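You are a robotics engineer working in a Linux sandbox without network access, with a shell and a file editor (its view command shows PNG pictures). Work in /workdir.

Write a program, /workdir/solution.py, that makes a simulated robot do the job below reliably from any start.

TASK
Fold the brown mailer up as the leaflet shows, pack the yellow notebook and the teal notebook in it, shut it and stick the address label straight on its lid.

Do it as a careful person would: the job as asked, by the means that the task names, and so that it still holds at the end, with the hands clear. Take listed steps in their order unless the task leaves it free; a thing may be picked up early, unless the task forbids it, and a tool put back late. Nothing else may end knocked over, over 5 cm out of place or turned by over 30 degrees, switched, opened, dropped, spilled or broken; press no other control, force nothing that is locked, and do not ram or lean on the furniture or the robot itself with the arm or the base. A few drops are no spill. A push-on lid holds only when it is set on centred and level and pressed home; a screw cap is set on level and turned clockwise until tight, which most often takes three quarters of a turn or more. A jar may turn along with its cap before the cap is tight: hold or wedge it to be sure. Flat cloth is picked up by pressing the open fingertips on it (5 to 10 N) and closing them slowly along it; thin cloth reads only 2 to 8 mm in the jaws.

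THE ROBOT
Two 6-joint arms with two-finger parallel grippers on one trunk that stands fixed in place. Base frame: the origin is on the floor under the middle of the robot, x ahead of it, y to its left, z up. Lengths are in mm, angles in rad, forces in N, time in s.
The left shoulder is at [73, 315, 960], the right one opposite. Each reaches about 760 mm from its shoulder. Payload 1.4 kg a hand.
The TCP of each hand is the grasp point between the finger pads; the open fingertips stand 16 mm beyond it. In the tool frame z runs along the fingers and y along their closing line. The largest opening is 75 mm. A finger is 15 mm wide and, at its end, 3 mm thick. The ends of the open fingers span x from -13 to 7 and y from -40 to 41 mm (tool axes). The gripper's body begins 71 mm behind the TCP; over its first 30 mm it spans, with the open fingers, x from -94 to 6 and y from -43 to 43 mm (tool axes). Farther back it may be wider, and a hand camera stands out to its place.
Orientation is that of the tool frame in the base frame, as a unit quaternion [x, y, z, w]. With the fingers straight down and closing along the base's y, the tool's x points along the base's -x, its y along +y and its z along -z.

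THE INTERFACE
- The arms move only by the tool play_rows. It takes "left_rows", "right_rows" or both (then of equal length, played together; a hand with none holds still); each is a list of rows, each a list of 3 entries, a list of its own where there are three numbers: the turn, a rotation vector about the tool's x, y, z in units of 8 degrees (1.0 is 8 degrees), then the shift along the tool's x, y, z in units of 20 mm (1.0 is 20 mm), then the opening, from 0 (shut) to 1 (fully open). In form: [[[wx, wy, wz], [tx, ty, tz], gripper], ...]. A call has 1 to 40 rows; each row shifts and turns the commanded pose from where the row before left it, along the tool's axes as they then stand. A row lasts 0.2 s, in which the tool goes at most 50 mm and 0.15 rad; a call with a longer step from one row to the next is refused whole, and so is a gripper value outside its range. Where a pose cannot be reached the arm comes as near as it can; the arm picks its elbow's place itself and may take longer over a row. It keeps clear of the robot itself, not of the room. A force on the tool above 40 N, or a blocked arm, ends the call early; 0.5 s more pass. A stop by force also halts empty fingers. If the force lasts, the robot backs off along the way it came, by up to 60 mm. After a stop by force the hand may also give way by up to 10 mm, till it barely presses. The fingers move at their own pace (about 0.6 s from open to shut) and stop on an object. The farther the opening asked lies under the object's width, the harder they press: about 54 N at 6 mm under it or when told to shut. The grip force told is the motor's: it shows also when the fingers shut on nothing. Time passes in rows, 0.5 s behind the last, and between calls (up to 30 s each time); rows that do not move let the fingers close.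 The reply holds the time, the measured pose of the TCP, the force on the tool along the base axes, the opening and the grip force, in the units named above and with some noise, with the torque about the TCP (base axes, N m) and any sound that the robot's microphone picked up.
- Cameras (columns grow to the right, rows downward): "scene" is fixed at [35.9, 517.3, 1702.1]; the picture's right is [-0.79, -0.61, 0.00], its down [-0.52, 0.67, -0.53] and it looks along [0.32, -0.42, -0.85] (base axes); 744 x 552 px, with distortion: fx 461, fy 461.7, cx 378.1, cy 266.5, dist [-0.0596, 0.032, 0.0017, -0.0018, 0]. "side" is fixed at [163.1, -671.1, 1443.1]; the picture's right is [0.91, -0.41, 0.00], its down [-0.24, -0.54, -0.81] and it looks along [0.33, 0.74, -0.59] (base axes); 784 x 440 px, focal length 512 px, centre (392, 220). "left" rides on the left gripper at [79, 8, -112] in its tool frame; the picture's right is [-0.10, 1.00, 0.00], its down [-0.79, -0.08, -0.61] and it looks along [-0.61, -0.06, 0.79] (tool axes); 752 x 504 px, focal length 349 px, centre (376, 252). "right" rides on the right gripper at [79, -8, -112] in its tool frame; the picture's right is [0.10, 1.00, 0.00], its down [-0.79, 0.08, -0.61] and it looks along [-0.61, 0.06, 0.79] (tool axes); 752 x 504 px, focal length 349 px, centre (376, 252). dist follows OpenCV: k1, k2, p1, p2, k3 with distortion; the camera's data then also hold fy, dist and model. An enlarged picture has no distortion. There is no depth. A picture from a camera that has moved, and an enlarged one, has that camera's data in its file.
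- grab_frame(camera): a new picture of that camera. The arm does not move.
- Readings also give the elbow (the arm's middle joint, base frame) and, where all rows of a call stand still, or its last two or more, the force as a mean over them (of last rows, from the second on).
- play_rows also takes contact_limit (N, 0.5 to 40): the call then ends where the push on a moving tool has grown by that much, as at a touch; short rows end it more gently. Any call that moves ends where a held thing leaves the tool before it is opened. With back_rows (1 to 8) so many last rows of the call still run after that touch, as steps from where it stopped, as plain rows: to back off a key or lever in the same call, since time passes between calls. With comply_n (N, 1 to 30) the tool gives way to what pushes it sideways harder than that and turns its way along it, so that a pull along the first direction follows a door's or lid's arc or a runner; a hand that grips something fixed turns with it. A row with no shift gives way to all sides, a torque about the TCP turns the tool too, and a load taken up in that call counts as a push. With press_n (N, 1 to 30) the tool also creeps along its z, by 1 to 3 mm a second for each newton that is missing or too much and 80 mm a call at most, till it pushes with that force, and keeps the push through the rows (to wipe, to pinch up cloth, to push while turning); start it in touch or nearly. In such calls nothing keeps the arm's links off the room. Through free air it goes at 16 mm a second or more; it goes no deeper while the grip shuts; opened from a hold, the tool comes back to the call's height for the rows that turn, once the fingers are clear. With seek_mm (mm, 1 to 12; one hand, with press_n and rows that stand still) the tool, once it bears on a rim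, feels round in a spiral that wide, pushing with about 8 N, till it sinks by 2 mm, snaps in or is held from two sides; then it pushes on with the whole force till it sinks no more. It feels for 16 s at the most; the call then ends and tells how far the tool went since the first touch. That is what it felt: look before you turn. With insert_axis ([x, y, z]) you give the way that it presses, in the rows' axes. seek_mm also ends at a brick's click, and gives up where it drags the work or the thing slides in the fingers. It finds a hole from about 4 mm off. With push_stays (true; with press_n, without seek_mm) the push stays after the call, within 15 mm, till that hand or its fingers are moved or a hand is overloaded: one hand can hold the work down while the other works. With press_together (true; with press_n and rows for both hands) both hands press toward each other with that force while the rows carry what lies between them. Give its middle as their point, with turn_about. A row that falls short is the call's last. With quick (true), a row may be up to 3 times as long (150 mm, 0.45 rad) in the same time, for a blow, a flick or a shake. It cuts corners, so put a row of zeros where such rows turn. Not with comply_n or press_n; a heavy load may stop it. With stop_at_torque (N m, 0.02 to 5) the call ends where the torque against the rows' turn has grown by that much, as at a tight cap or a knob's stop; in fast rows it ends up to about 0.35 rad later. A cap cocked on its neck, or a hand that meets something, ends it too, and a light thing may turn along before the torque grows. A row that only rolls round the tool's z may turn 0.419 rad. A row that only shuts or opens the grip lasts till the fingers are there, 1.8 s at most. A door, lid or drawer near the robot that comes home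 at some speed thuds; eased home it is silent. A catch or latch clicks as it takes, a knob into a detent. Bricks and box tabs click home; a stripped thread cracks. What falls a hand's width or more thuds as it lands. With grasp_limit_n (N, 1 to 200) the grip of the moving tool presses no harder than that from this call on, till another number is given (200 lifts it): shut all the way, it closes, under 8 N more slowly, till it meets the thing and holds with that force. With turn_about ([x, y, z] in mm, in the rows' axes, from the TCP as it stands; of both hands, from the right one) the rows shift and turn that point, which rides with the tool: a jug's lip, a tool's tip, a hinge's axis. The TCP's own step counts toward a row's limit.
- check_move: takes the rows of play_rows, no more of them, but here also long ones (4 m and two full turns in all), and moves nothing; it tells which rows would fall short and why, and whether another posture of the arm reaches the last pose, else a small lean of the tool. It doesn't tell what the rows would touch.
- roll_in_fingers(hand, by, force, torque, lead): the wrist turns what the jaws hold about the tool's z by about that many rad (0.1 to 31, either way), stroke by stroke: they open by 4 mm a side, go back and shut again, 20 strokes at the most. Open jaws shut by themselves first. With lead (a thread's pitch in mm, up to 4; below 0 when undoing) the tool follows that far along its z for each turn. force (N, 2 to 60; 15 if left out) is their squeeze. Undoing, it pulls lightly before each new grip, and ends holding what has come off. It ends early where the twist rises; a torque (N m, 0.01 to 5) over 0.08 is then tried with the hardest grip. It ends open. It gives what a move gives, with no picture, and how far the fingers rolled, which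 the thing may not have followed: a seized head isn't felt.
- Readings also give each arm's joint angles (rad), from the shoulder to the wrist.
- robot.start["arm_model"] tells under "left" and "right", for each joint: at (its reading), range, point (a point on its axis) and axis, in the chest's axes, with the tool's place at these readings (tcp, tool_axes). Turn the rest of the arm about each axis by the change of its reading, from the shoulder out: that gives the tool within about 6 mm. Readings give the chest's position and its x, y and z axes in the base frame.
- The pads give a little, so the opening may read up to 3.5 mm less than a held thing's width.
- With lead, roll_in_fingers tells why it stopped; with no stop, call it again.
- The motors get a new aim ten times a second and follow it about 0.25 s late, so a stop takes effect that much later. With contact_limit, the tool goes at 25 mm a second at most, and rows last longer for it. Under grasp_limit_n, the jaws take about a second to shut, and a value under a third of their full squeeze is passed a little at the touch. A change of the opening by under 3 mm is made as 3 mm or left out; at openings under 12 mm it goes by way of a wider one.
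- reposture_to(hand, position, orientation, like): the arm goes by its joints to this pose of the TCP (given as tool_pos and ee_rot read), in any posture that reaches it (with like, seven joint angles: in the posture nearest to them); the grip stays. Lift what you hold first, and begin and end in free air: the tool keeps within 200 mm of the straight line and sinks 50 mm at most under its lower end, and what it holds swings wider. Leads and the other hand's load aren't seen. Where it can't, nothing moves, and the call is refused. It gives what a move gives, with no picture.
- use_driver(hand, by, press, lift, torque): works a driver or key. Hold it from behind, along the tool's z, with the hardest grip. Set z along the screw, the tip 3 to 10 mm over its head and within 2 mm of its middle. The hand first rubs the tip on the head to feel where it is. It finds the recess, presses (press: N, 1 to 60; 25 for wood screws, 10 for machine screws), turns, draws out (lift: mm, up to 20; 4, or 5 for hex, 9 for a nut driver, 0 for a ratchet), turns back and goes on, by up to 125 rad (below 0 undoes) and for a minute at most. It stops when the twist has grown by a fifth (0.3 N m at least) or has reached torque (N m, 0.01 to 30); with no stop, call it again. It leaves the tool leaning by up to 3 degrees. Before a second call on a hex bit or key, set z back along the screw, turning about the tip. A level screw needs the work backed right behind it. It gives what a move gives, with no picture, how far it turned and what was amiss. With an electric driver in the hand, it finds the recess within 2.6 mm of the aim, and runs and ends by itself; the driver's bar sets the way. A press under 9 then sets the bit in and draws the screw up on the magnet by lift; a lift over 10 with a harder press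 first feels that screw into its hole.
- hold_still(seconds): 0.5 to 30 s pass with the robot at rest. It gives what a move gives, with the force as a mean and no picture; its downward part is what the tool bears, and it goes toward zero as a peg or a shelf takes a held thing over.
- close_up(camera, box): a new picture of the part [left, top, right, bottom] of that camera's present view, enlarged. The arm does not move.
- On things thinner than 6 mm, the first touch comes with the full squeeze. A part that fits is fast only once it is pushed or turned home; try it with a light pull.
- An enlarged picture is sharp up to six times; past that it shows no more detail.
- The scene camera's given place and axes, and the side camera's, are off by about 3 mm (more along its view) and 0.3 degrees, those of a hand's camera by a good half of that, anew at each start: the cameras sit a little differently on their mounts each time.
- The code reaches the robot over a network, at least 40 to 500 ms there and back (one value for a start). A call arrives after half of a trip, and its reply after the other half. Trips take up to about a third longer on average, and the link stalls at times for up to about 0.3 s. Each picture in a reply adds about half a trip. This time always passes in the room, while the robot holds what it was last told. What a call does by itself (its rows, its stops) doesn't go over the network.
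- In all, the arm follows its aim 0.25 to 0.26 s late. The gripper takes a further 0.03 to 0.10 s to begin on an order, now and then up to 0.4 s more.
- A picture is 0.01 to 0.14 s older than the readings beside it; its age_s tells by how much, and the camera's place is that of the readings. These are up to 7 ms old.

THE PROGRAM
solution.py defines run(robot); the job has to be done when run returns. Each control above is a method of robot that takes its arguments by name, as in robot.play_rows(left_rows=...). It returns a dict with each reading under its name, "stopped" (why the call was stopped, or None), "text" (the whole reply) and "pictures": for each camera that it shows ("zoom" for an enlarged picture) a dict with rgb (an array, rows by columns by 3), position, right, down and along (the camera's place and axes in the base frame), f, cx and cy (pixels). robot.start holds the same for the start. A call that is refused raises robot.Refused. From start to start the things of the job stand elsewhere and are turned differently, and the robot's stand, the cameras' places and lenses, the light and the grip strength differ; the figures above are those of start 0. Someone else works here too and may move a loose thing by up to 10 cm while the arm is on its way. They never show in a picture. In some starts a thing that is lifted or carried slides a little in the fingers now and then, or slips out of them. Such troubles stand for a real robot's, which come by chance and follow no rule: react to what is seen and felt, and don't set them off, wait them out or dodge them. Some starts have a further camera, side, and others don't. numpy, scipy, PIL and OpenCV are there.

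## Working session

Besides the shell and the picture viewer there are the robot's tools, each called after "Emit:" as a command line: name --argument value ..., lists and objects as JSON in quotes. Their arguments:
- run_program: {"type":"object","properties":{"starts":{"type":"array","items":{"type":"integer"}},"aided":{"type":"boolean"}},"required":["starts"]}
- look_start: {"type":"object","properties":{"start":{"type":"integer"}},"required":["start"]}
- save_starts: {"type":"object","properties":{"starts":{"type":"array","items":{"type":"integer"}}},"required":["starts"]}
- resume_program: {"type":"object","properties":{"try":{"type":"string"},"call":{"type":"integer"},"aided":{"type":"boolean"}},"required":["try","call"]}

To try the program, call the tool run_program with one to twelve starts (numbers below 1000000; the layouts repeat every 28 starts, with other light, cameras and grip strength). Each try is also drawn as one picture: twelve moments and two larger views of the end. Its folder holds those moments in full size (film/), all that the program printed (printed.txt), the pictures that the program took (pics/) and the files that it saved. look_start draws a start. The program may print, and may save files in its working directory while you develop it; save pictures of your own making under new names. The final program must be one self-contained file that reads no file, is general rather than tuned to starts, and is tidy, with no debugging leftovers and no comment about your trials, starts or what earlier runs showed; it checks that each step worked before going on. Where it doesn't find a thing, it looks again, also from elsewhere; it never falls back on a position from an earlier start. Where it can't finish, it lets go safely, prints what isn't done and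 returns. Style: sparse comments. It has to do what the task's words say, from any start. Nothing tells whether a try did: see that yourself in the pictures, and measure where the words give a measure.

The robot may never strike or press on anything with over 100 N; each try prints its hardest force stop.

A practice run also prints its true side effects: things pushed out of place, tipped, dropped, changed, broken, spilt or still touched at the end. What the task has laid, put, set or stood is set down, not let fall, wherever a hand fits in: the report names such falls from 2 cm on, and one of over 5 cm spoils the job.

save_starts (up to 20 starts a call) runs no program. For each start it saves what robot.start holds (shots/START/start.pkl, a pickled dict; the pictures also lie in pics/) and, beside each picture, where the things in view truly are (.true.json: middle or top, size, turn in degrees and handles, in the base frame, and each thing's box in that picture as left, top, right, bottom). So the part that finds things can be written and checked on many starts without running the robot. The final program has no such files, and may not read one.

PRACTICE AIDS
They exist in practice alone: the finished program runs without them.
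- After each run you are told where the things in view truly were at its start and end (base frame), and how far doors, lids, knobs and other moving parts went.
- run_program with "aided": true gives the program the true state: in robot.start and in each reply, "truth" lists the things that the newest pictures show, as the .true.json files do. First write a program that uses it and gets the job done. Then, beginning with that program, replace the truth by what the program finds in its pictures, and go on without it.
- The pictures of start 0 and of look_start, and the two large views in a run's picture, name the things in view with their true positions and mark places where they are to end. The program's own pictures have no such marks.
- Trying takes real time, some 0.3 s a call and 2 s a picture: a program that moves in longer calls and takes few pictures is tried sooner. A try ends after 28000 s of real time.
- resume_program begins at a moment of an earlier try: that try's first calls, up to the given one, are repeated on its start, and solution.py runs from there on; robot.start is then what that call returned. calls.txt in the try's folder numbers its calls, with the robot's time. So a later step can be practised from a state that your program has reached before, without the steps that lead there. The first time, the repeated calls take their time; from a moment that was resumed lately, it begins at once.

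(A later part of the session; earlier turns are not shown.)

```bash
cd /workdir && cat job.py
```

```text
def at(R, p, tip=TIP):
    """The tool pose with orientation R that has a point of the tool at p."""
    return pose(R, np.asarray(p, float) - R @ np.asarray(tip, float))


def up(height):
    return pose(None, height * Z)


def tool(toward, lean, camera):
    """Fingers leaning from straight down toward a bearing, the camera at another bearing (degrees)."""
    a, t, c = np.radians([toward, lean, camera])
    return rot(t * np.array([np.sin(a), -np.cos(a), 0])) @ aim(-Z, [np.cos(c), np.sin(c), 0])


def standing(R, p, opening=0.0, tip=TIP):
    """Like at, with the lowest point of the fingers at the height of p."""
    T = at(R, p, tip)
    return up(p[2] - lowest([(f, T @ pose(None, [0, s * 37.5 * opening, 0])) for s in (1, -1) for f in FINGERS[s]])) @ T


def station(frame, T, opening=0.0, push=0 * Z):
    """A tool pose and its push, given in a frame that may be a mirror image."""
    return frame @ T @ np.diag([1, np.sign(np.linalg.det(frame)), 1, 1]), opening, frame[:3, :3] @ push


FRONT, BACK, SIDE = pose(rot(Z * np.pi), -62.5 * Y), pose(None, 62.5 * Y), pose(rot(-Z * np.pi / 2), 98.2 * X)


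def radial(angle):
    """Along a flap folded by an angle about the x axis, and square to it in the way it folds."""
    c, s = np.cos(np.radians(angle)), np.sin(np.radians(angle))
    return np.array([0, c, s]), np.array([0, -s, c])


def bearing(angle, inward, forward):
    along, square = radial(angle)
    return forward * square - inward * along


def pusher(angle, length, depth, lean, camera=0, x=0.0, slant=0.0, width=0.0):
    """The leading finger behind such a flap, reaching in under its edge by depth."""
    along, square = radial(angle)
    gape = np.radians(max(0, 83 - lean - angle))
    p = x * X + (length - depth * np.cos(gape)) * along - (1.5 + depth * np.sin(gape)) * square
    R = rot(-X * np.radians(lean)) @ tool(180, slant, camera)
    T = at(R, p, [0, -(2.5 + width / 2) * np.sign(R[1, 1]), 16])
    return up(max(0, -1.5 - lowest([(FINGERS[s][0], T) for s in (1, -1)]))) @ T


def against(name, P, T):
    """T moved square to a panel at P until the shut fingers touch its outer face."""
    points = apply(inv(P) @ T, np.vstack([TIP] + [f.points for s in (1, -1) for f in FINGERS[s][:2]]))
    near = CARD[name].distance(points * [1, 1, 0]) < 0
    return pose(None, P[:3, 2] * (-1.5 - points[near | (np.arange(len(points)) == 0), 2].max())) @ T


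class Job:
    side = 1  #DEV
    def __init__(self, robot):
        self.rig = Mover(robot)
        self.eyes = Eyes(self.rig)
        self.side = 1
        self.B, self.angles = None, dict.fromkeys(list(PANELS)[1:], 0.0)

    def update(self):
        self.rig.things['mailer'] = card_solids(self.B, self.angles)

    def calibrate(self):
        self.B, views = self.eyes.calibrate()
        self.update()

    def look(self):
        self.fake_look()

    def put(self, hand, T, opening, force, height=30):
        self.rig.travel(hand, up(height) @ T, opening)
        self.rig.go(hand, (up(4) @ T, opening, 0 * Z), (T, opening, -force * Z), step=10)

    def lift(self, *hands, height=35):
        now = {h: self.rig[h].true() for h in hands}
        self.rig.follow({h: [(T, None, 0 * Z), up(height) @ T] for h, T in now.items()}, step=15)

    def drag(self, way, force):
        """Slides the mailer along as much of a way (poses of its floor) as one stroke allows."""
        rig, options = self.rig, []
        for hand in HANDS:
            for x, y, camera in np.ndindex(3, 6, 12):
                T = standing(tool(0, 0, 30 * camera), [50 * x - 50, 40 * y - 30, 1.5], 1.0)
                slack = []
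                for B in way:
                    slack.append(min(rig[hand].slack(B @ T), ((B @ T)[0, 3] - self.rim - 45) / 100))
                    if slack[-1] < 0.1:
                        break
                n = int(np.sum(np.array(slack) >= 0.1))
                if n > 1:
                    options.append((n + min(*slack[:n], 0.4) - np.hypot(50 * x - 50, 40 * y - 80) / 400, n, hand, T))
        for _, n, hand, T in sorted(options, key=lambda o: -o[0]):
            around = rig.around(hand, ['mailer'])
            if all(rig.room(hand, rig[hand].joints_for(up(1) @ B @ T), 1, around) > 3 for B in way[:n]):
                break
        else:
            raise Stuck('no hand reaches the mailer')
        self.put(hand, way[0] @ T, 1, force)
        stations = []
        for A, B in zip(way, way[1:n]):
            move = (B @ T - A @ T)[:3, 3]
            turn = 37 * abs(wrap(yaw_of(B) - yaw_of(A)))
            stations.append((B @ T, 1, force * (0.45 * move / np.hypot(np.linalg.norm(move), turn) - Z)))
        rig.go(hand, *stations, step=16, turn=0.12, rest=1)
        self.note('dragged', hand)  #DEV
        self.lift(hand)
        self.B = way[n - 1]
        self.update()
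        return hand

    def move_to(self, x, y, yaw, force=10):
        self.rim = 270
        goal = flat_pose(x, y, np.radians(yaw))
        self.rig.park(self.drag([blend(self.B, goal, s) for s in np.linspace(0, 1, 8)], force))
        self.look()

    def frame(self, side):
        return self.B @ np.diag([side, 1., 1, 1])

    def hold(self, hand, frame, mates, best, spread, push):
        """Presses shut fingers on the card, clear of the other arm's coming postures."""
        way = lambda x, y, *turn: station(frame, standing(tool(*turn), [x, y, 1.5]), 0, push)
        found = way(*self.rig.choose(hand, lambda *x: [(way(*x), *mate) for mate in mates], best, spread))
        self.put(hand, found[0], 0, -push[2])
        self.rig.go(hand, found)

    def sweep(self, hand, frame, way, angle, end, force, most, step=16):
        """Pushes a flap round its crease; way(angle, force) is the station there. Returns the angle and force reached."""
        arm = self.rig[hand]
        for _ in range(int((end - angle) / step) + 5):
            target = min(angle + step, end)
            if not self.rig.go(hand, way(target, force), step=8):
                break
            goal, tip = (apply(inv(frame) @ T, TIP) for T in (arm.goal, arm.bent()))
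            lag = np.degrees(wrap(np.arctan2(goal[2], goal[1]) - np.arctan2(tip[2], tip[1])))
            self.note(f'sweep {target:.0f} lag {lag:.0f} rho {np.hypot(*tip[1:]):.0f}/{np.hypot(*goal[1:]):.0f} R {force:.1f}')  #DEV
            angle, force = target - lag, np.clip(force + 0.002 * lag * np.hypot(*goal[1:]), 0, most)
            if target == end and lag < 3:
                break
        return angle, force

    def edge(self, frame, panel, point):
        """Angle and distance of a point of a panel, seen from the crease of a frame."""
        p = apply(inv(frame) @ panel_poses(self.B, self.angles)[panel], point)
        return np.degrees(np.arctan2(p[2], p[1])), np.hypot(*p[1:])

    def card(self, *skip, **angles):
        return card_solids(self.B, {**self.angles, **angles}, skip)

    def prier(self, frame, length, x, tilt=4.0, slant=0.0):
        """Stations at which the pad of an open finger bears on the cut edge of a flap."""
        def way(angle, force=0, inward=0, away=0 * Z):
            along, square = radial(angle)
            T = at(rot(-X * np.radians(tilt)) @ tool(180, slant, 0), x * X + length * along - 1.5 * square + away, TIP - 37.5 * Y)
            return station(frame, T, 1, bearing(angle, inward, force))
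        return way

    def pry(self, hand, frame, way, top, force, inward):
        """Lifts a flat flap by friction, far enough to leave a set."""
        rig = self.rig
        rig.travel(hand, way(0, 0, 0, [0, 8, 25])[0], 1)
        rig[hand].tip = TIP - 37.5 * np.sign(np.linalg.det(frame)) * Y
        rig.go(hand, way(0, 0, 0, [0, 8, 4]), way(0, -5, 0, [0, 8, 0]), step=7, rest=1)
        rig.go(hand, way(0, -2, 2, [0, 8, 0]), *[way(0, -2, inward + 3)] * 2, way(0, -5, inward), way(0, -2, inward + 2), way(0, 0, inward), step=5, rest=1)
        rig.go(hand, *[way(angle, force * min(1, angle / 15), inward) for angle in np.linspace(0, top, 7)[1:]], step=10)
        self.note('pried', hand)  #DEV
        rig.go(hand, way(0.4 * top), way(0.4 * top, 0, 0, [0, 12, 0]), way(0.4 * top, 0, 0, [0, 12, 30]), step=14)
        rig[hand].tip = TIP

    def pry_front(self):
        """One finger stands on the floor while the other squeezes the wall's edge and tips it up."""
        rig, frame = self.rig, self.frame(self.side)
        way = lambda x, tilt, width=60, force=22, inward=0: station(frame, at(tool(-90, tilt, 0), [x, 0.5 * width - 77, 1.5], TIP - width / 2 * Y), width / 75, inward * Y - force * Z)
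        hand, (x, top) = rig.either(lambda x, top: [(way(x, tilt), []) for tilt in (0, top)], [55, 28], [25, 4])
        rig.travel(hand, up(25) @ way(x, -3, 75)[0], 1)
        for _ in range(4):
            rig[hand].tip = TIP - 22 * self.side * Y
            rig.go(hand, (up(4) @ way(x, -3, 75)[0], 1, 0 * Z), way(x, -3, 75, 22, 4), step=10)
            rig.jaws(hand, 0.7, grasp_limit_n=19)
            self.note(f"shut {rig.reply[hand + '_grasp_force']}", hand)  #DEV
            rig[hand].tip = TIP - 45 * self.side * Y
            T, _, push = way(x, top, 66, 21, 4)
            rig.go(hand, (T, 0.7, push), turn=0.065)
            self.note(f"pried {rig.reply[hand + '_grasp_force']}", hand)  #DEV
            rig.go(hand, way(x, top, 75, 0), up(18) @ way(x, top, 75)[0], up(18) @ way(x, -3, 75)[0], grasp_limit_n=200)
            self.look()
            frame = self.frame(self.side)
            if self.angles['front'] > 14:
                break
        rig[hand].tip = TIP
        self.lift(hand)

    def fold_back(self):
        rig, hand, frame = self.rig, HANDS[self.side > 0], self.frame(self.side) @ BACK
        length, first = 212.5, 10

        def way(angle, force, inward=0, away=0 * Z):
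            T = pusher(angle, length, np.interp(angle, [60, 85, 105], [first, 40, 75]), np.interp(angle, [0, 30, 90], [10, 20, 35]), 0, 20)
            return station(frame, pose(None, away) @ T, 0, bearing(angle, inward, force))

        mates = [(rig.bodies(hand, way(angle, 2)), self.card('floor', back=angle)) for angle in (143, 110)]
        rig.travel(hand, way(0, 0, 0, [0, 10, 110])[0], 1)
        self.hold(other(hand), self.frame(self.side), mates, [20, -30, 110, 42, 20], [30, 5, 25, 8, 30], np.array([0, 1.5, -18]))
        for _ in range(4):
            self.pry(hand, frame, self.prier(frame, 212.5, 20), 40, 1.3, 3.5)
            self.look()
            frame = self.frame(self.side) @ BACK
            start, length = self.edge(frame, 'tuck', [0, 275, 0])
            if start > 3:
                break
        else:
            raise Stuck('the lid does not come up')
        first = np.clip(length * np.sin(np.radians(start)) - 3, 4, 18)
        rig.go(hand, way(start, 0, 0, [0, 18, 30]), way(start, 0, 0, [0, 18, 0]), way(start, 0), step=10)
        self.note('under', hand, other(hand))  #DEV
        self.sweep(hand, frame, way, start, 152, 1.3, 4, step=20)
        self.note('over', hand, other(hand))  #DEV
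        rig.go(hand, *[way(angle, 0) for angle in (125, 105, 85, 70)], way(70, 0, 0, [0, 20, 60]), step=18)
        self.lift(other(hand), height=60)
        self.look()

    def fold_front(self):
        rig, hand, frame = self.rig, HANDS[self.side < 0], self.frame(self.side) @ FRONT
        start = self.angles['front']
        assert start > 8  #DEV
        depth = np.clip(48 * np.sin(np.radians(start)) - 3, 4, 12)

        def way(angle, force, inward=None, away=0 * Z):
            T = pusher(angle, 48, np.interp(angle, [60, 90], [depth, 10]), np.interp(angle, [20, 140], [18, 30]), 180, 40, -10)
            return station(frame, pose(None, away) @ T, 0, bearing(angle, np.interp(angle, [25, 60], [5, 0]) if inward is None else inward, force))

        rig.travel(hand, way(start, 0, 0, [0, 40, 70])[0], 0)
        mates = [(rig.bodies(hand, way(angle, 7)), self.card('floor', 'outerL', 'outerR', front=angle)) for angle in (150, 20, 50, 90, 130)]
        self.hold(other(hand), self.frame(self.side), mates, [60, 15, 200, 15, 0], [30, 20, 90, 20, 80], np.array([0, -4.5, -24]))
        rig.travel(hand, way(start, 0, 0, [0, 12, 20])[0], 0)
        rig.go(hand, way(start, 0, 0, [0, 12, 0]), way(start, 0), step=5)
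        self.note('touch', hand, other(hand))  #DEV
        self.sweep(hand, frame, way, start, 146, 5, 9)
        rig.go(hand, way(110, 0), way(62, 0), way(62, 0, 0, [0, 15, 40]), step=15)
        self.lift(other(hand), height=60)
        self.look()

    def carry(self, goal):
        """Takes the mailer by its front wall and slides it to a pose."""
        rig, angle = self.rig, self.angles['front']
        way = [blend(self.B, goal, s) for s in np.linspace(0, 1, 5)]
        grip = lambda x, slant, camera: FRONT @ at(rot(X * np.radians(angle - 90)) @ tool(0, slant, 180 * (camera > 0)), x * X + 24 * radial(angle)[0])
        make = lambda *x: [((B @ grip(*x), 0.3, 0 * Z), card_solids(B, self.angles, ['front'])) for B in way]
        hand, found = rig.either(make, [0, 0, 0], [65, 25, 50])
        T = grip(*found)
        above = T @ pose(None, -45 * Z)
        rig.travel(hand, self.B @ above, 0.4)
        rig.go(hand, self.B @ T)
        rig.jaws(hand, 0, grasp_limit_n=20)
        self.note('gripped', hand)  #DEV
        rig.go(hand, *[B @ T for B in way[1:]], step=18, rest=2)
        self.B = goal
        self.update()
        rig.jaws(hand, 0.4, grasp_limit_n=200)
        rig.go(hand, goal @ above)
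        rig.park(hand)
        self.look()

    def turn(self, x, y, yaw):
        self.carry(flat_pose(x, y, np.radians(yaw)))

    def seen_from(self, side):
        """The angles of the mailer, mirrored if side is -1."""
        swap = str.maketrans('LR', 'RL') if side < 0 else {}
        return {name.translate(swap): angle for name, angle in self.angles.items()}

    def ear_way(self, side, name, toward, lean, camera, turn):
        frame, angles, sign = self.frame(side), self.seen_from(side), 1 if name == 'bear' else -1

        def way(angle, force=0, rise=0):
            P = panel_poses(np.eye(4), {**angles, name + 'R': angle})[name + 'R']
            T = at(tool(toward, lean, camera - sign * turn * angle), apply(P, [135, 86 * sign, -1.5]))
            return station(frame, up(rise) @ against(name + 'R', P, T), 0, force * P[:3, 2])
        return way

    def fold_side(self, side):
        rig, hand, tag = self.rig, HANDS[side > 0], 'LR'[side > 0]
        frame, first = self.frame(side) @ SIDE, 10
        holder = [-45, -10, 20, 22, 270]
        mate = rig.bodies(other(hand), station(self.frame(side), standing(tool(*holder[2:]), [*holder[:2], 1.5]), 0, -20 * Z))

        def way(angle, force, inward=0, away=0 * Z):
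            width = np.interp(angle, [50, 90], [0, 52])
            lean, slant = np.interp(angle, [10, 40, 90, 160], [14, 20, 20, 0]), np.interp(angle, [20, 80], [5, 21])
            T = pusher(angle, 101, np.interp(angle, [50, 90], [first, 15]), lean, 0, 0, slant, width)
            return station(frame, pose(None, away) @ T, width / 75, bearing(angle, inward, force))

        def roll(angle, force):
            T = pusher(angle, 53, 15, np.interp(angle, [90, 160], [20, 0]), 0, 0, 21, 52)
            return station(frame @ up(48), T, 52 / 75, bearing(angle, 0, force))

        def wipe(angle, force):
            c, s = np.cos(np.radians(angle)), np.sin(np.radians(angle))
            inner, outer = -6.8 - 30 * c, np.interp(angle, [0, 15, 35], [15, 15, 3])
            return station(frame, at(tool(180, 21, 0), [0, (inner + outer) / 2, 50 - 32 * s]), (outer - inner) / 75, -force * c * Z)

        ears, mates = {}, [rig.bodies(hand, s) for s in (roll(185, 5), wipe(70, 5), roll(120, 5))]
        for name in ('bear', 'fear'):
            make = lambda *x: [(self.ear_way(side, name, *x)(angle, 1.5), mate, self.card(name + tag, 'floor')) for angle in (155, -20, 40, 100)]
            found = rig.choose(hand, make, [140, 20, 250, 0.2], [60, 15, 70, 0.4])
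            ears[name] = self.ear_way(side, name, *found)
            mates += [rig.bodies(hand, ears[name](angle, 1.5)) for angle in (155, 90)]
        rig.park(hand)
        self.hold(other(hand), self.frame(side), [(m, self.card('floor')) for m in mates], holder, [25, 20, 60, 12, 60], np.array([2, 0, -20]))
        for name, ear in ears.items():
            rig.travel(hand, ear(-20, 0, 45)[0], 0)
            rig.go(hand, ear(-20), *[ear(angle, 1.3) for angle in np.linspace(0, 158, 9)], step=9, rest=1)
            self.note('ear', hand)  #DEV
            rig.go(hand, ear(125, 0.5), ear(100, 0), ear(100, 0, 55), step=15)
            self.angles[name + tag] = 82
            self.update()
        self.look()
        for _ in range(4):
            frame = self.frame(side) @ SIDE
            self.pry(hand, frame, self.prier(frame, 101, 8), 38, 1.7, 4)
            self.look()
            start, _ = self.edge(frame, 'inner' + tag, [199.2 * side, 0, 0])
            if start > 5:
                break
        else:
            raise Stuck('a side flap does not come up')
        first = np.clip(101 * np.sin(np.radians(start)) - 3, 4, 15)
        rig.go(hand, way(start, 0, 0, [0, 15, 30]), way(start, 0, 0, [0, 15, 0]), way(start, 0), step=10)
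        self.note('under', hand, other(hand))  #DEV
        self.sweep(hand, frame, way, start, 90, 1.8, 4, step=20)
        self.snap((60 * side, 0, 40), 130)  #DEV
        self.sweep(hand, frame @ up(48), roll, 90, 180, 4, 9, step=18)
        self.snap((60 * side, 0, 40), 130)  #DEV
        for angle in (0, 15, 35, 55, 70):
            rig.go(hand, wipe(angle, 6), step=6, rest=1)
            self.note(f'wipe {angle}', hand)  #DEV
        self.snap((60 * side, 0, 40), 130)  #DEV
        rig.jaws(hand, 0, grasp_limit_n=25)
        self.note('shut', hand)  #DEV
        rig.jaws(hand, 0.35, grasp_limit_n=200)
        self.lift(hand, other(hand), height=70)
        self.look()
```

```bash
cd /workdir && cat core.py model.py arm.py
```

```text
import numpy as np
import cv2
from scipy.spatial import ConvexHull
from scipy.spatial.transform import Rotation as Rot

np.set_printoptions(precision=1, suppress=True, linewidth=200)
HANDS = ('left', 'right')
X, Y, Z = np.eye(3)
TIP = np.array([0, 0, 16.])


def unit(v):
    v = np.asarray(v, float)
    return v / np.linalg.norm(v)


def rot(v):
    return cv2.Rodrigues(np.asarray(v, float))[0]


def rotvec(R):
    return Rot.from_matrix(R).as_rotvec()


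def pose(R=None, p=None):
    T = np.eye(4)
    if R is not None:
        T[:3, :3] = R
    if p is not None:
        T[:3, 3] = p
    return T


def inv(T):
    return pose(T[:3, :3].T, -T[:3, :3].T @ T[:3, 3])


def apply(T, P):
    return np.asarray(P, float) @ T[:3, :3].T + T[:3, 3]


def hinge(point, axis, angle):
    R = rot(np.asarray(axis, float) * angle)
    return pose(R, point - R @ point)


def aim(z, x):
    """Tool orientation with the fingers along z and the camera side toward x."""
    z = unit(z)
    x = unit(x - np.dot(x, z) * z)
    return np.column_stack([x, np.cross(z, x), z])


def blend(A, B, s):
    return pose(A[:3, :3] @ rot(s * rotvec(A[:3, :3].T @ B[:3, :3])), A[:3, 3] + s * (B[:3, 3] - A[:3, 3]))


def wrap(a):
    return (a + np.pi) % (2 * np.pi) - np.pi


class Chain:
    """Kinematics of one arm; joint vectors have six entries."""
    REST = np.array([0, 0, np.pi / 2, np.pi / 2, np.pi / 2, 0])
    LO = np.array([-2.583, -1.536, 0.035, -1.536, 0.035, -2.059])
    HI = np.array([3.019, 2.059, 3.054, 1.536, 3.107, 2.059])

    def __init__(self, hand):
        s = self.s = 1 if hand == 'left' else -1
        self.base = np.array([60., 300 * s, 960])
        self.points = self.base + np.array([[0, 0, 0], [20, 0, 0], [20, 0, 264], [265, 0, 324], [265, 0, 250], [265, 0, 250.]])
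        self.axes = np.array([-s * Z, Y, Y, Y, s * X, s * Z])
        self.tool = pose(np.diag([-1., 1, -1]), self.base + [221, 0, 83.7])

    def links(self, q):
        T, out = np.eye(4), []
        for p, a, d in zip(self.points, self.axes, q - self.REST):
            T = T @ hinge(p, a, d)
            out.append(T)
        return out

    def fk(self, q):
        return self.links(q)[-1] @ self.tool

    def ik(self, T):
        x, z = T[:3, 0], T[:3, 2]
        w = T[:3, 3] - 166.3 * z - 44 * x - self.base
        az = np.arctan2(w[1], w[0])
        e, n = np.array([np.cos(az), np.sin(az), 0]), np.array([-np.sin(az), np.cos(az), 0])
        pitch = np.arctan2(-z @ e, -z[2])
        side = np.arcsin(np.clip(z @ n, -1, 1))
        r, h = w @ e + 74 * np.sin(pitch) - 20, w[2] + 74 * np.cos(pitch)
        a, b, d = 264., np.hypot(245, 60), np.hypot(r, h)
        bend = np.arccos(np.clip((d * d - a * a - b * b) / (2 * a * b), -1, 1))
        q2 = np.arctan2(r, h) - np.arctan2(b * np.sin(bend), a + b * np.cos(bend))
        q3 = bend + np.arctan2(60, 245)
        q = np.array([-self.s * az, q2, q3, wrap(pitch + np.pi - q2 - q3), np.pi / 2 + self.s * side, 0])
        R = self.fk(q)[:3, :3]
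        q[5] = -self.s * np.arctan2(x @ R[:, 1], x @ R[:, 0])
        return q, d - (a + b)

    def margin(self, T):
        """Least distance to a joint's end in rad; negative where the pose is out of reach."""
        q, over = self.ik(T)
        return min(np.min(q - self.LO), np.min(self.HI - q), -over / 100)


def _mirror(pts):
    return [(-x, y) for x, y in pts[::-1]]


def _panels():
    """name: (parent, a point of the crease, its axis, outline), in the flat blank's frame; z = 0 is mid card."""
    arc = [(82.5 - 22 + 22 * np.cos(a), 253 + 22 * np.sin(a)) for a in np.linspace(0, np.pi / 2, 5)]
    notch = [(11 * np.cos(a), -110.5 + 11 * np.sin(a)) for a in np.linspace(np.pi, 0, 7)]
    P = {'floor': (None, None, None, [(-98.2, -62.5), (98.2, -62.5), (98.2, 62.5), (-98.2, 62.5)]),
         'front': ('floor', (0, -62.5), -X, [(-95, -110.5)] + notch + [(95, -110.5), (95, -62.5), (-95, -62.5)]),
         'back': ('floor', (0, 62.5), X, [(-95, 62.5), (95, 62.5), (95, 110.5), (-95, 110.5)]),
         'lid': ('back', (0, 110.5), X, [(-87.3, 110.5), (87.3, 110.5), (87.3, 232), (-87.3, 232)]),
         'tuck': ('lid', (0, 232), X, [(-82.5, 232), (82.5, 232)] + arc + _mirror(arc))}
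    ear = [(95, 65.7), (149.5, 65.7), (153.5, 69.7), (153.5, 93), (128.5, 106.5), (95, 109)]
    side = {'fear': ('front', 95, [(x, -y) for x, y in ear[::-1]]),
            'bear': ('back', 95, ear),
            'outer': ('floor', 98.2, [(98.2, -64), (146.2, -64), (146.2, 64), (98.2, 64)]),
            'top': ('outer', 146.2, [(146.2, -60), (153, -60), (153, 60), (146.2, 60)]),
            'inner': ('top', 153, [(153, -59.7), (199.2, -57), (199.2, 57), (153, 59.7)]),
            'wing': ('lid', 87.3, [(87.3, 113), (94, 114.5), (101, 119.5), (110, 131), (119, 146.5), (126.4, 165),
                                   (126.4, 212), (87.3, 225.5)])}
    for s, tag in ((1, 'R'), (-1, 'L')):
        for name, (parent, x, pts) in side.items():
            P[name + tag] = (parent + tag if parent in side else parent, (s * x, 0), -s * Y, pts if s > 0 else _mirror(pts))
    return {k: (a, b and np.array([*b, 0.]), c, np.array([(x, y, 0.) for x, y in d])) for k, (a, b, c, d) in P.items()}


PANELS = _panels()


def panel_poses(B, angles):
    out = {}
    for name, (parent, point, axis, _) in PANELS.items():
        out[name] = B if parent is None else out[parent] @ hinge(point, axis, np.radians(angles.get(name, 0)))
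    return out


class Arm(Chain):
    """An arm with a model of how its true pose differs from its readings."""
    MASS = np.array([0, 1.47, 0.98, 0.47, 0.4, 0.65])
    CENTRES = np.array([[0, 0, 0], [20, 0, 132], [142, 0, 318], [285, 0, 270], [265, 0, 240], [262, 0, 175.]])
    FLEX = np.radians([0, 0.07, 0.08, 0.38, 0.9, 0])
    PLAY = np.radians([0.135, 0.02, 0, 0, 0, 0.035])
    STIFF = np.array([80, 80, 80, 10, 10, 10.])
    DRAG = np.radians([0.17, 0.35, 0.25, 0.15, 0.2, 0.22])
    tip, strength = TIP, 0.826  #DEV
    SIGMA = np.r_[np.radians([1.2, 1, 1, 2.5, 2.5, 2.5, 1.2, 1.2, 0.01]), 6, 6, 4, np.radians([0.15] * 3), 2, 2, 2]

    def __init__(self, hand, reading):
        super().__init__(hand)
        self.hand = hand
        self.errors = np.zeros(18)
        self.way = np.zeros(6)
        self.q, self.strength = None, 1.0
        self.update(reading)
        self.cmd, self.grip, self.push, self.lead = self.read.copy(), 1.0, np.zeros(3), np.zeros(6)
        self.goal, self.load, self.tip = None, [], TIP
        s = self.s
        self.mount = pose(aim([-0.6087, -0.0609 * s, 0.7911], [-0.0995 * s, 0.995, 0]), [79.1, 7.9 * s, -112.5])

    def update(self, reading):
        h = self.hand
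        q = np.delete(reading[h + '_joint angles'], 2)
        self.read = self.fk(q)
        self.width, self.force = reading[h + '_gripper_width'], np.array(reading[h + '_wrist_force'])
        if self.width < 1 and reading[h + '_grasp_force'] > 30:
            self.strength = reading[h + '_grasp_force'] / 54
        if self.q is not None:
            self.way = np.clip(self.way + (q - self.q) / 0.003, -1, 1)
        self.q = q

    def sag(self, q):
        links = np.array(self.links(q))
        R, t = links[:, :3, :3], links[:, :3, 3]
        at = np.einsum('nij,nj->ni', R, self.points) + t
        centres = np.einsum('nij,nj->ni', R, self.base + self.CENTRES) + t
        mass = np.cumsum(self.MASS[::-1])[::-1]
        moment = np.cumsum((centres * self.MASS[:, None])[::-1], 0)[::-1] - mass[:, None] * at
        return self.FLEX * 9.81e-3 * (np.cross(moment, -Z) * np.einsum('nij,nj->ni', R, self.axes)).sum(1)

    def stand(self, errors):
        return nudge(pose(None, self.base), errors[6:12]) @ pose(None, -self.base)

    def loaded(self):
        return self.q + self.sag(self.q) - self.PLAY * self.way

    def true(self, q=None, errors=None):
        """The tool's true pose for loaded joint angles (the present ones if none are given)."""
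        e = self.errors if errors is None else errors
        return self.stand(e) @ self.fk((self.loaded() if q is None else q) + e[:6])

    def bent(self):
        """The tool's true pose while it bears on something."""
        return self.true(self.loaded() - self.FLEX * self.STIFF * (self.ik(self.cmd)[0] - self.q - self.DRAG * self.way))

    def camera(self, q=None, errors=None):
        return nudge(self.true(q, errors) @ self.mount, (self.errors if errors is None else errors)[12:])

    def joints_for(self, T):
        q = self.ik(inv(self.stand(self.errors)) @ T)[0] - self.errors[:6]
        return q - self.sag(q)

    def command(self, q, push, lead):
        """The pose to command so that the joints come to q while the fingertips push with a force."""
        q = q + self.DRAG * lead
        if push.any():
            links = self.links(q)
            tip = apply(links[-1] @ self.tool, self.tip)
            torque = [np.cross(T[:3, :3] @ a, tip - apply(T, p)) @ push / 1000 for T, a, p in zip(links, self.axes, self.points)]
            q = q + (1 / self.STIFF + self.FLEX) * torque
        return self.fk(q)

    def slack(self, T):
        T = inv(self.stand(self.errors)) @ T
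        q, over = self.ik(T)
        q = q - self.errors[:6]
        return min(np.min(q - self.LO), np.min(self.HI - q), q[2] - 0.55, -over / 100 + 0.5)


class Rig:
    """Moves both arms along paths of true poses."""

    def __init__(self, robot):
        self.robot, self.reply = robot, robot.start
        self.arms = {h: Arm(h, robot.start) for h in HANDS}

    def __getitem__(self, hand):
        return self.arms[hand]

    def send(self, aims, **options):
        """aims: per hand, one (commanded pose, opening) for each row."""
        n = len(next(iter(aims.values())))
        for i in range(0, n, 40):
            rows = {}
            for h, seq in aims.items():
                arm, rows[h + '_rows'] = self[h], []
                for T, g in seq[i:i + 40]:
                    D = inv(arm.cmd) @ T
                    rows[h + '_rows'].append([(rotvec(D[:3, :3]) / np.radians(8)).tolist(), (D[:3, 3] / 20).tolist(), float(g)])
                    arm.cmd, arm.grip = T, g
            self.take(self.robot.play_rows(**rows, **options))
            if self.reply['stopped']:
                for arm in self.arms.values():
                    arm.cmd, arm.goal, arm.push = arm.read.copy(), None, np.zeros(3)
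                return False
        return True

    def take(self, reply):
        self.reply = reply
        for arm in self.arms.values():
            arm.update(reply)

    def drive(self, plans, rest=0, **options):
        """plans: per hand, one (joint angles, opening, push) for each row."""
        aims = {}
        for h, plan in plans.items():
            arm, aims[h] = self[h], []
            before = arm.q
            for q, opening, push in plan:
                arm.lead = np.clip(arm.lead + (q - before) / 0.003, -1, 1)
                aims[h].append((arm.command(q, push, arm.lead), opening))
                before, arm.push = q, push
            aims[h] += aims[h][-1:] * rest
        return self.send(aims, **options)

    def follow(self, paths, step=12.0, turn=0.1, rest=0, **options):
        """paths: per hand, equally many stations (true pose[, opening[, push]]); the way between them is straight."""
        now = {h: (self[h].true() if self[h].goal is None else self[h].goal, self[h].grip, self[h].push) for h in paths}
        plans = {h: [] for h in paths}
        for stations in zip(*paths.values()):
            goal = {}
            for h, s in zip(paths, stations):
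                s = (s if isinstance(s, tuple) else (s,)) + (None, None)
                goal[h] = tuple(old if new is None else np.asarray(new, float) for old, new in zip(now[h], s))
            n = 1
            for h in paths:
                D = inv(now[h][0]) @ goal[h][0]
                n = max(n, np.linalg.norm(D[:3, 3]) / step, np.linalg.norm(rotvec(D[:3, :3])) / turn,
                        np.linalg.norm((goal[h][2] - now[h][2]) / [1.4, 1.4, 3.5]))
            n = int(np.ceil(n - 1e-3))
            for h in paths:
                (A, ga, fa), (B, gb, fb) = now[h], goal[h]
                plans[h] += [(self[h].joints_for(blend(A, B, s)), ga + (gb - ga) * s, fa + (fb - fa) * s) for s in np.arange(1, n + 1) / n]
            now = goal
        for h in paths:
            self[h].goal = now[h][0]
        return self.drive(plans, rest, **options)

    def go(self, hand, *stations, **options):
        return self.follow({hand: stations}, **options)

    def swing(self, goals, rest=0):
        """Through free air by the joints; goals: per hand, (true pose, opening)."""
        ends = {h: (self[h].ik(self[h].cmd)[0], self[h].joints_for(T)) for h, (T, _) in goals.items()}
        n = 1
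        for h, (a, b) in ends.items():
            self[h].goal = goals[h][0]
            way = [self[h].fk(a + (b - a) * s) for s in np.linspace(0, 1, 9)]
            for A, B in zip(way, way[1:]):
                D = inv(A) @ B
                n = max(n, int(np.ceil(8 * max(np.linalg.norm(D[:3, 3]) / 34, np.linalg.norm(rotvec(D[:3, :3])) / 0.125))))
        return self.drive({h: [(a + (b - a) * k / n, goals[h][1], np.zeros(3)) for k in range(1, n + 1)] for h, (a, b) in ends.items()}, rest)

    def jaws(self, hand, opening, **options):
        return self.send({hand: [(self[hand].cmd, opening)]}, **options)
```

```bash
cd /workdir && cat solid.py plan.py
```

```text
class Solid:
    """A convex body: its faces, and points along its edges."""

    def __init__(self, corners, step=9.0):
        corners = np.asarray(corners, float)
        hull = ConvexHull(corners)
        self.corners = corners[hull.vertices]
        self.faces = np.unique(np.round(hull.equations, 4), axis=0)
        points = [self.corners]
        for i, (tri, near) in enumerate(zip(hull.simplices, hull.neighbors)):
            for k, j in enumerate(near):
                if j > i and hull.equations[i, :3] @ hull.equations[j, :3] < 0.999:
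                    a, b = corners[np.delete(tri, k)]
                    points.append(np.linspace(a, b, int(np.linalg.norm(b - a) / step) + 2)[1:-1])
        self.points = np.vstack(points)
        self.centre = (corners.min(0) + corners.max(0)) / 2
        self.radius = np.linalg.norm(corners - self.centre, axis=1).max()

    def distance(self, P):
        return (P @ self.faces[:, :3].T + self.faces[:, 3]).max(-1)


def block(xs, ys, zs, step=14.0):
    return Solid([(x, y, z) for x in xs for y in ys for z in zs], step)


def drum(a, b, r):
    a, b = np.array(a, float), np.array(b, float)
    u = unit(np.cross(b - a, [0.3, 0.5, 0.8]))
    v = np.cross(unit(b - a), u)
    return Solid([p + r * (u * np.cos(t) + v * np.sin(t)) for p in (a, b) for t in np.arange(10) * np.pi / 5], 25)


def _finger(s):
    cuts = [(16, -6, 3.0), (-12, -31, 6.5), (-45, -64, 20.5), (-56, -93, 23.5), (-70, -93, 23.5)]
    return [Solid([(x, s * y, z) for z, x0, t in pair for x in (x0, 6.5) for y in (0, t)], 5 + 3 * i)
            for i, pair in enumerate(zip(cuts, cuts[1:]))]


FINGERS = {s: _finger(s) for s in (1, -1)}
PALM = [block((-94, 6.5), (-43, 43), (-92, -64)), drum((-44, 0, -92), (-44, 0, -200), 31), block((-94, -70), (-15, 15), (-111, -92))]
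CAMERA = {s: [block((70, 101), (8 * s - 13, 8 * s + 13), (-139, -106)), block((-16, 72), (8 * s - 6, 8 * s + 6), (-131, -119))] for s in (1, -1)}
WRIST = [drum((280, 0, 250), (358, 0, 250), 36), drum((265, -38, 324), (265, 38, 324), 36), block((265, 345), (-32, 32), (260, 345), 25)]
FOREARM = block((10, 250), (-32, 32), (285, 358), 25)
UPPER_ARM = [block((-15, 55), (-35, 35), (0, 264), 40), drum((20, -64, 264), (20, 64, 264), 58), drum((20, -55, 0), (20, 55, 0), 60)]


def hand_solids(arm, T, opening, q=None, whole=False):
    """The hand at true pose T, with its wrist and forearm, as (solid, pose) pairs."""
    parts = [(f, T @ pose(None, [0, s * 37.5 * opening, 0])) for s in (1, -1) for f in FINGERS[s]]
    parts += [(p, T) for p in PALM + CAMERA[arm.s]]
    links = arm.links(arm.ik(T)[0] if q is None else q)
    at = pose(None, arm.base)
    parts += [(w, links[3] @ at) for w in WRIST] + [(FOREARM, links[2] @ at)]
    return parts + [(u, links[1] @ at) for u in UPPER_ARM if whole]


def gap(first, second, far=40.0):
    """About the least distance between two sets of (solid, pose); far if it is more than that."""
    if not first or not second:
        return far
    ca, cb = (np.array([T[:3, :3] @ s.centre + T[:3, 3] for s, T in parts]) for parts in (first, second))
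    apart = np.linalg.norm(ca[:, None] - cb, axis=2) - np.add.outer([s.radius for s, _ in first], [s.radius for s, _ in second])
    for k in np.argsort(apart, axis=None):
        i, j = divmod(k, len(second))
        if apart[i, j] >= far:
            break
        (a, A), (b, B) = first[i], second[j]
        D = inv(B) @ A
        far = min(far, b.distance(apply(D, a.points)).min(), a.distance(apply(inv(D), b.points)).min())
    return far


def lowest(parts):
    return min((s.corners @ T[2, :3]).min() + T[2, 3] for s, T in parts)


CARD = {k: Solid([p + d * Z for p in v[3] for d in (-1.5, 1.5)], 6) for k, v in PANELS.items()}


def card_solids(B, angles, skip=()):
    return [(CARD[k], T) for k, T in panel_poses(B, angles).items() if k not in skip]


STAND = [(block((-100, 160), (-420, 420), (833, 893), 30), np.eye(4))]


TABLE = 760.0
RANDOM = np.random.default_rng(1)


class Stuck(Exception):
    pass


def other(hand):
    return HANDS[hand == 'left']


def optimise(score, lo, hi, tries=120, enough=np.inf):
    """Random search for the best score within bounds."""
    lo, hi = np.array(lo, float), np.array(hi, float)
    best = (score((lo + hi) / 2), (lo + hi) / 2)
    for k in range(2 * tries):
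        if best[0] >= enough:
            break
        if k < tries:
            x = lo + (hi - lo) * RANDOM.random(len(lo))
        else:
            x = np.clip(best[1] + (hi - lo) * RANDOM.normal(size=len(lo)) * 0.15 * (2.1 - k / tries), lo, hi)
        best = max(best, (score(x), x), key=lambda pair: pair[0])
    return best


class Mover(Rig):
    """A rig that knows what stands around it and finds free ways."""

    def __init__(self, robot):
        super().__init__(robot)
        self.things = {'stand': STAND}

    def body(self, hand, q=None, opening=None):
        arm = self[hand]
        q = arm.q if q is None else q
        q = q + arm.sag(q)
        T = arm.true(q)
        return hand_solids(arm, T, arm.grip if opening is None else opening, q + arm.errors[:6], True) + [(s, T @ P) for s, P in arm.load]

    def around(self, hand, skip=()):
        return [part for name, parts in self.things.items() if name not in skip for part in parts] + self.body(other(hand))

    def room(self, hand, q, opening, around, far=30.0):
        parts = self.body(hand, q, opening)
        moving = parts[:17] + parts[20:]
        return min(gap(moving, around, far), gap(parts[:13], parts[17:20], far), lowest(moving) - TABLE)

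    def way_to(self, hand, T, opening, margin=14.0):
        """Joint angles along a free way from here to T, or None."""
        arm, around = self[hand], self.around(hand)
        ends = [arm.q, arm.joints_for(T)]
        near = [min(margin, self.room(hand, q, opening, around) - 1) for q in ends]
        reach = np.array([450, 400, 300, 200, 180, 100])

        def free(a, b):
            n = int(np.abs(b - a) @ reach / 22) + 1
            for k in sorted(range(1, n + 1), key=lambda k: -(k & -k)):
                q = a + (b - a) * k / n
                need = min([margin] + [m + np.abs(q - e) @ reach / 12 for m, e in zip(near, ends)])
                if self.room(hand, q, opening, around, margin) < need:
                    return False
            return True

        if free(*ends):
            return ends
        trees = [[[q]] for q in ends]
        for k in range(700):
            mine, theirs = trees[k % 2], trees[1 - k % 2]
            way = mine[RANDOM.integers(len(mine))]
            lift = pose(None, (RANDOM.normal(size=3) * 0.5 + Z) * RANDOM.uniform(20, 150))
            q = arm.ik(lift @ arm.fk(way[-1]))[0] + RANDOM.normal(size=6) * RANDOM.choice([0, 20, 60]) / reach
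            q = np.clip(q + (ends[1 - k % 2] - q) * RANDOM.random(6) * (k % 3 == 2), arm.LO + 0.1, arm.HI - 0.1)
            if q[2] < 0.45 or abs(arm.fk(q)[1, 3]) > 500 or not free(way[-1], q):
                continue
            mine.append(way + [q])
            for rest in sorted(theirs, key=lambda w: np.abs(w[-1] - q) @ reach)[:3]:
                if free(q, rest[-1]):
                    way = (mine[-1] + rest[::-1])[::-1 if k % 2 else 1]
                    for i in range(len(way) - 2, 0, -1):
                        if free(way[i - 1], way[i + 1]):
                            del way[i]
                    return way

    def travel(self, hand, T, opening=None, rest=1, pace=1.0):
        arm = self[hand]
        opening = arm.grip if opening is None else opening
        way = self.way_to(hand, T, max(opening, arm.grip)) or self.way_to(hand, T, opening, 6.0)
        if way is None:
            raise Stuck(f'the {hand} hand finds no free way')
        plan = []
        for a, b in zip(way, way[1:]):
            poses = [arm.fk(a + (b - a) * s) for s in np.linspace(0, 1, 9)]
            steps = [inv(A) @ B for A, B in zip(poses, poses[1:])]
            n = int(8 / pace * max(max(np.linalg.norm(D[:3, 3]) / 34, np.linalg.norm(rotvec(D[:3, :3])) / 0.12) for D in steps)) + 1
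            plan += [(a + (b - a) * min(k / n, 1), opening, np.zeros(3)) for k in range(1, n + 2)]
        arm.goal = T
        return self.drive({hand: plan}, max(rest - 1, 0))

    def bodies(self, hand, station=None):
        """The arm as it truly stands at a station (or now), and as it is commanded there."""
        arm = self[hand]
        if station is None:
            return self.body(hand), hand_solids(arm, arm.cmd, arm.grip, whole=True)
        T, opening, push = station
        q = arm.joints_for(T)
        return self.body(hand, q, opening), hand_solids(arm, arm.command(q, push, 0), opening, whole=True)

    def clearance(self, hand, station, mate, card, far=20.0):
        """The least of the room around the hand and its reach to spare (both about in mm)."""
        far = min(far, 100 * self[hand].slack(station[0]))
        if far < 0:
            return far - 30
        real, told = self.bodies(hand, station)
        things = [part for name, parts in self.things.items() if name != 'mailer' for part in parts]
        for first, second in ((real[:17] + real[20:], things + mate[0]), (told[:19], mate[1][:19]), (told[:17], STAND), (told[:13], told[17:20])):
            far = min(far, gap(first, second, max(far, 1)))
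        far = min(far, 5 + 2 * gap(real[:17], card, max(far / 2 - 2.5, 1)))
        twist = np.linalg.norm(rotvec(real[8][1][:3, :3].T @ told[8][1][:3, :3]))
        return min(far, lowest(real[8:17]) - TABLE + 5, 200 * (0.42 - twist))

    def fit(self, hand, make, best, spread):
        """make(*numbers) gives (station, the other arm, card to keep clear of) for moments of a move. Finds numbers near the best that leave room."""
        best, spread, top = np.array(best, float), np.array(spread, float), [-np.inf]

        def score(x):
            cost, room = 3 * np.linalg.norm((x - best) / np.maximum(spread, 1e-9)), 20
            for moment in make(*x):
                room = min(room, self.clearance(hand, *moment, max(room, 1)))
                if room - cost < top[0]:
                    break
            top[0] = max(top[0], room - cost)
            return room - cost

        mark, x = optimise(score, best - spread, best + spread, enough=17.5)
        room = min(self.clearance(hand, *moment) for moment in make(*x))
        print('fit', hand, x, round(room, 1))  #DEV
        return mark if room > 5 else -np.inf, x

    def choose(self, hand, make, best, spread):
        mark, x = self.fit(hand, make, best, spread)
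        if mark == -np.inf:
            raise Stuck(f'there is no room for the {hand} hand')
        return x

    def either(self, make, best, spread, hands=HANDS):
        """Like choose, for a move of one hand alone; make gives (station, card). Parks the other hand and returns the better one too."""
        found = {}
        for h in hands:
            mate = self.bodies(other(h), (self.home(other(h)), 1, 0 * Z))
            found[h] = self.fit(h, lambda *x: [(s, mate, card) for s, card in make(*x)], best, spread)
            if found[h][0] >= 17.5:
                break
        hand = max(found, key=lambda h: found[h][0])
        if found[hand][0] == -np.inf:
            raise Stuck('there is no room for a hand')
        self.park(other(hand))
        return hand, found[hand][1]

    def home(self, hand):
        return pose(aim([0.3, 0, -1], -X), [290, 370 * self[hand].s, 1010])

    def park(self, hand):
        if np.abs(self[hand].true() - self.home(hand)).max() > 15:
            self.travel(hand, self.home(hand))
```

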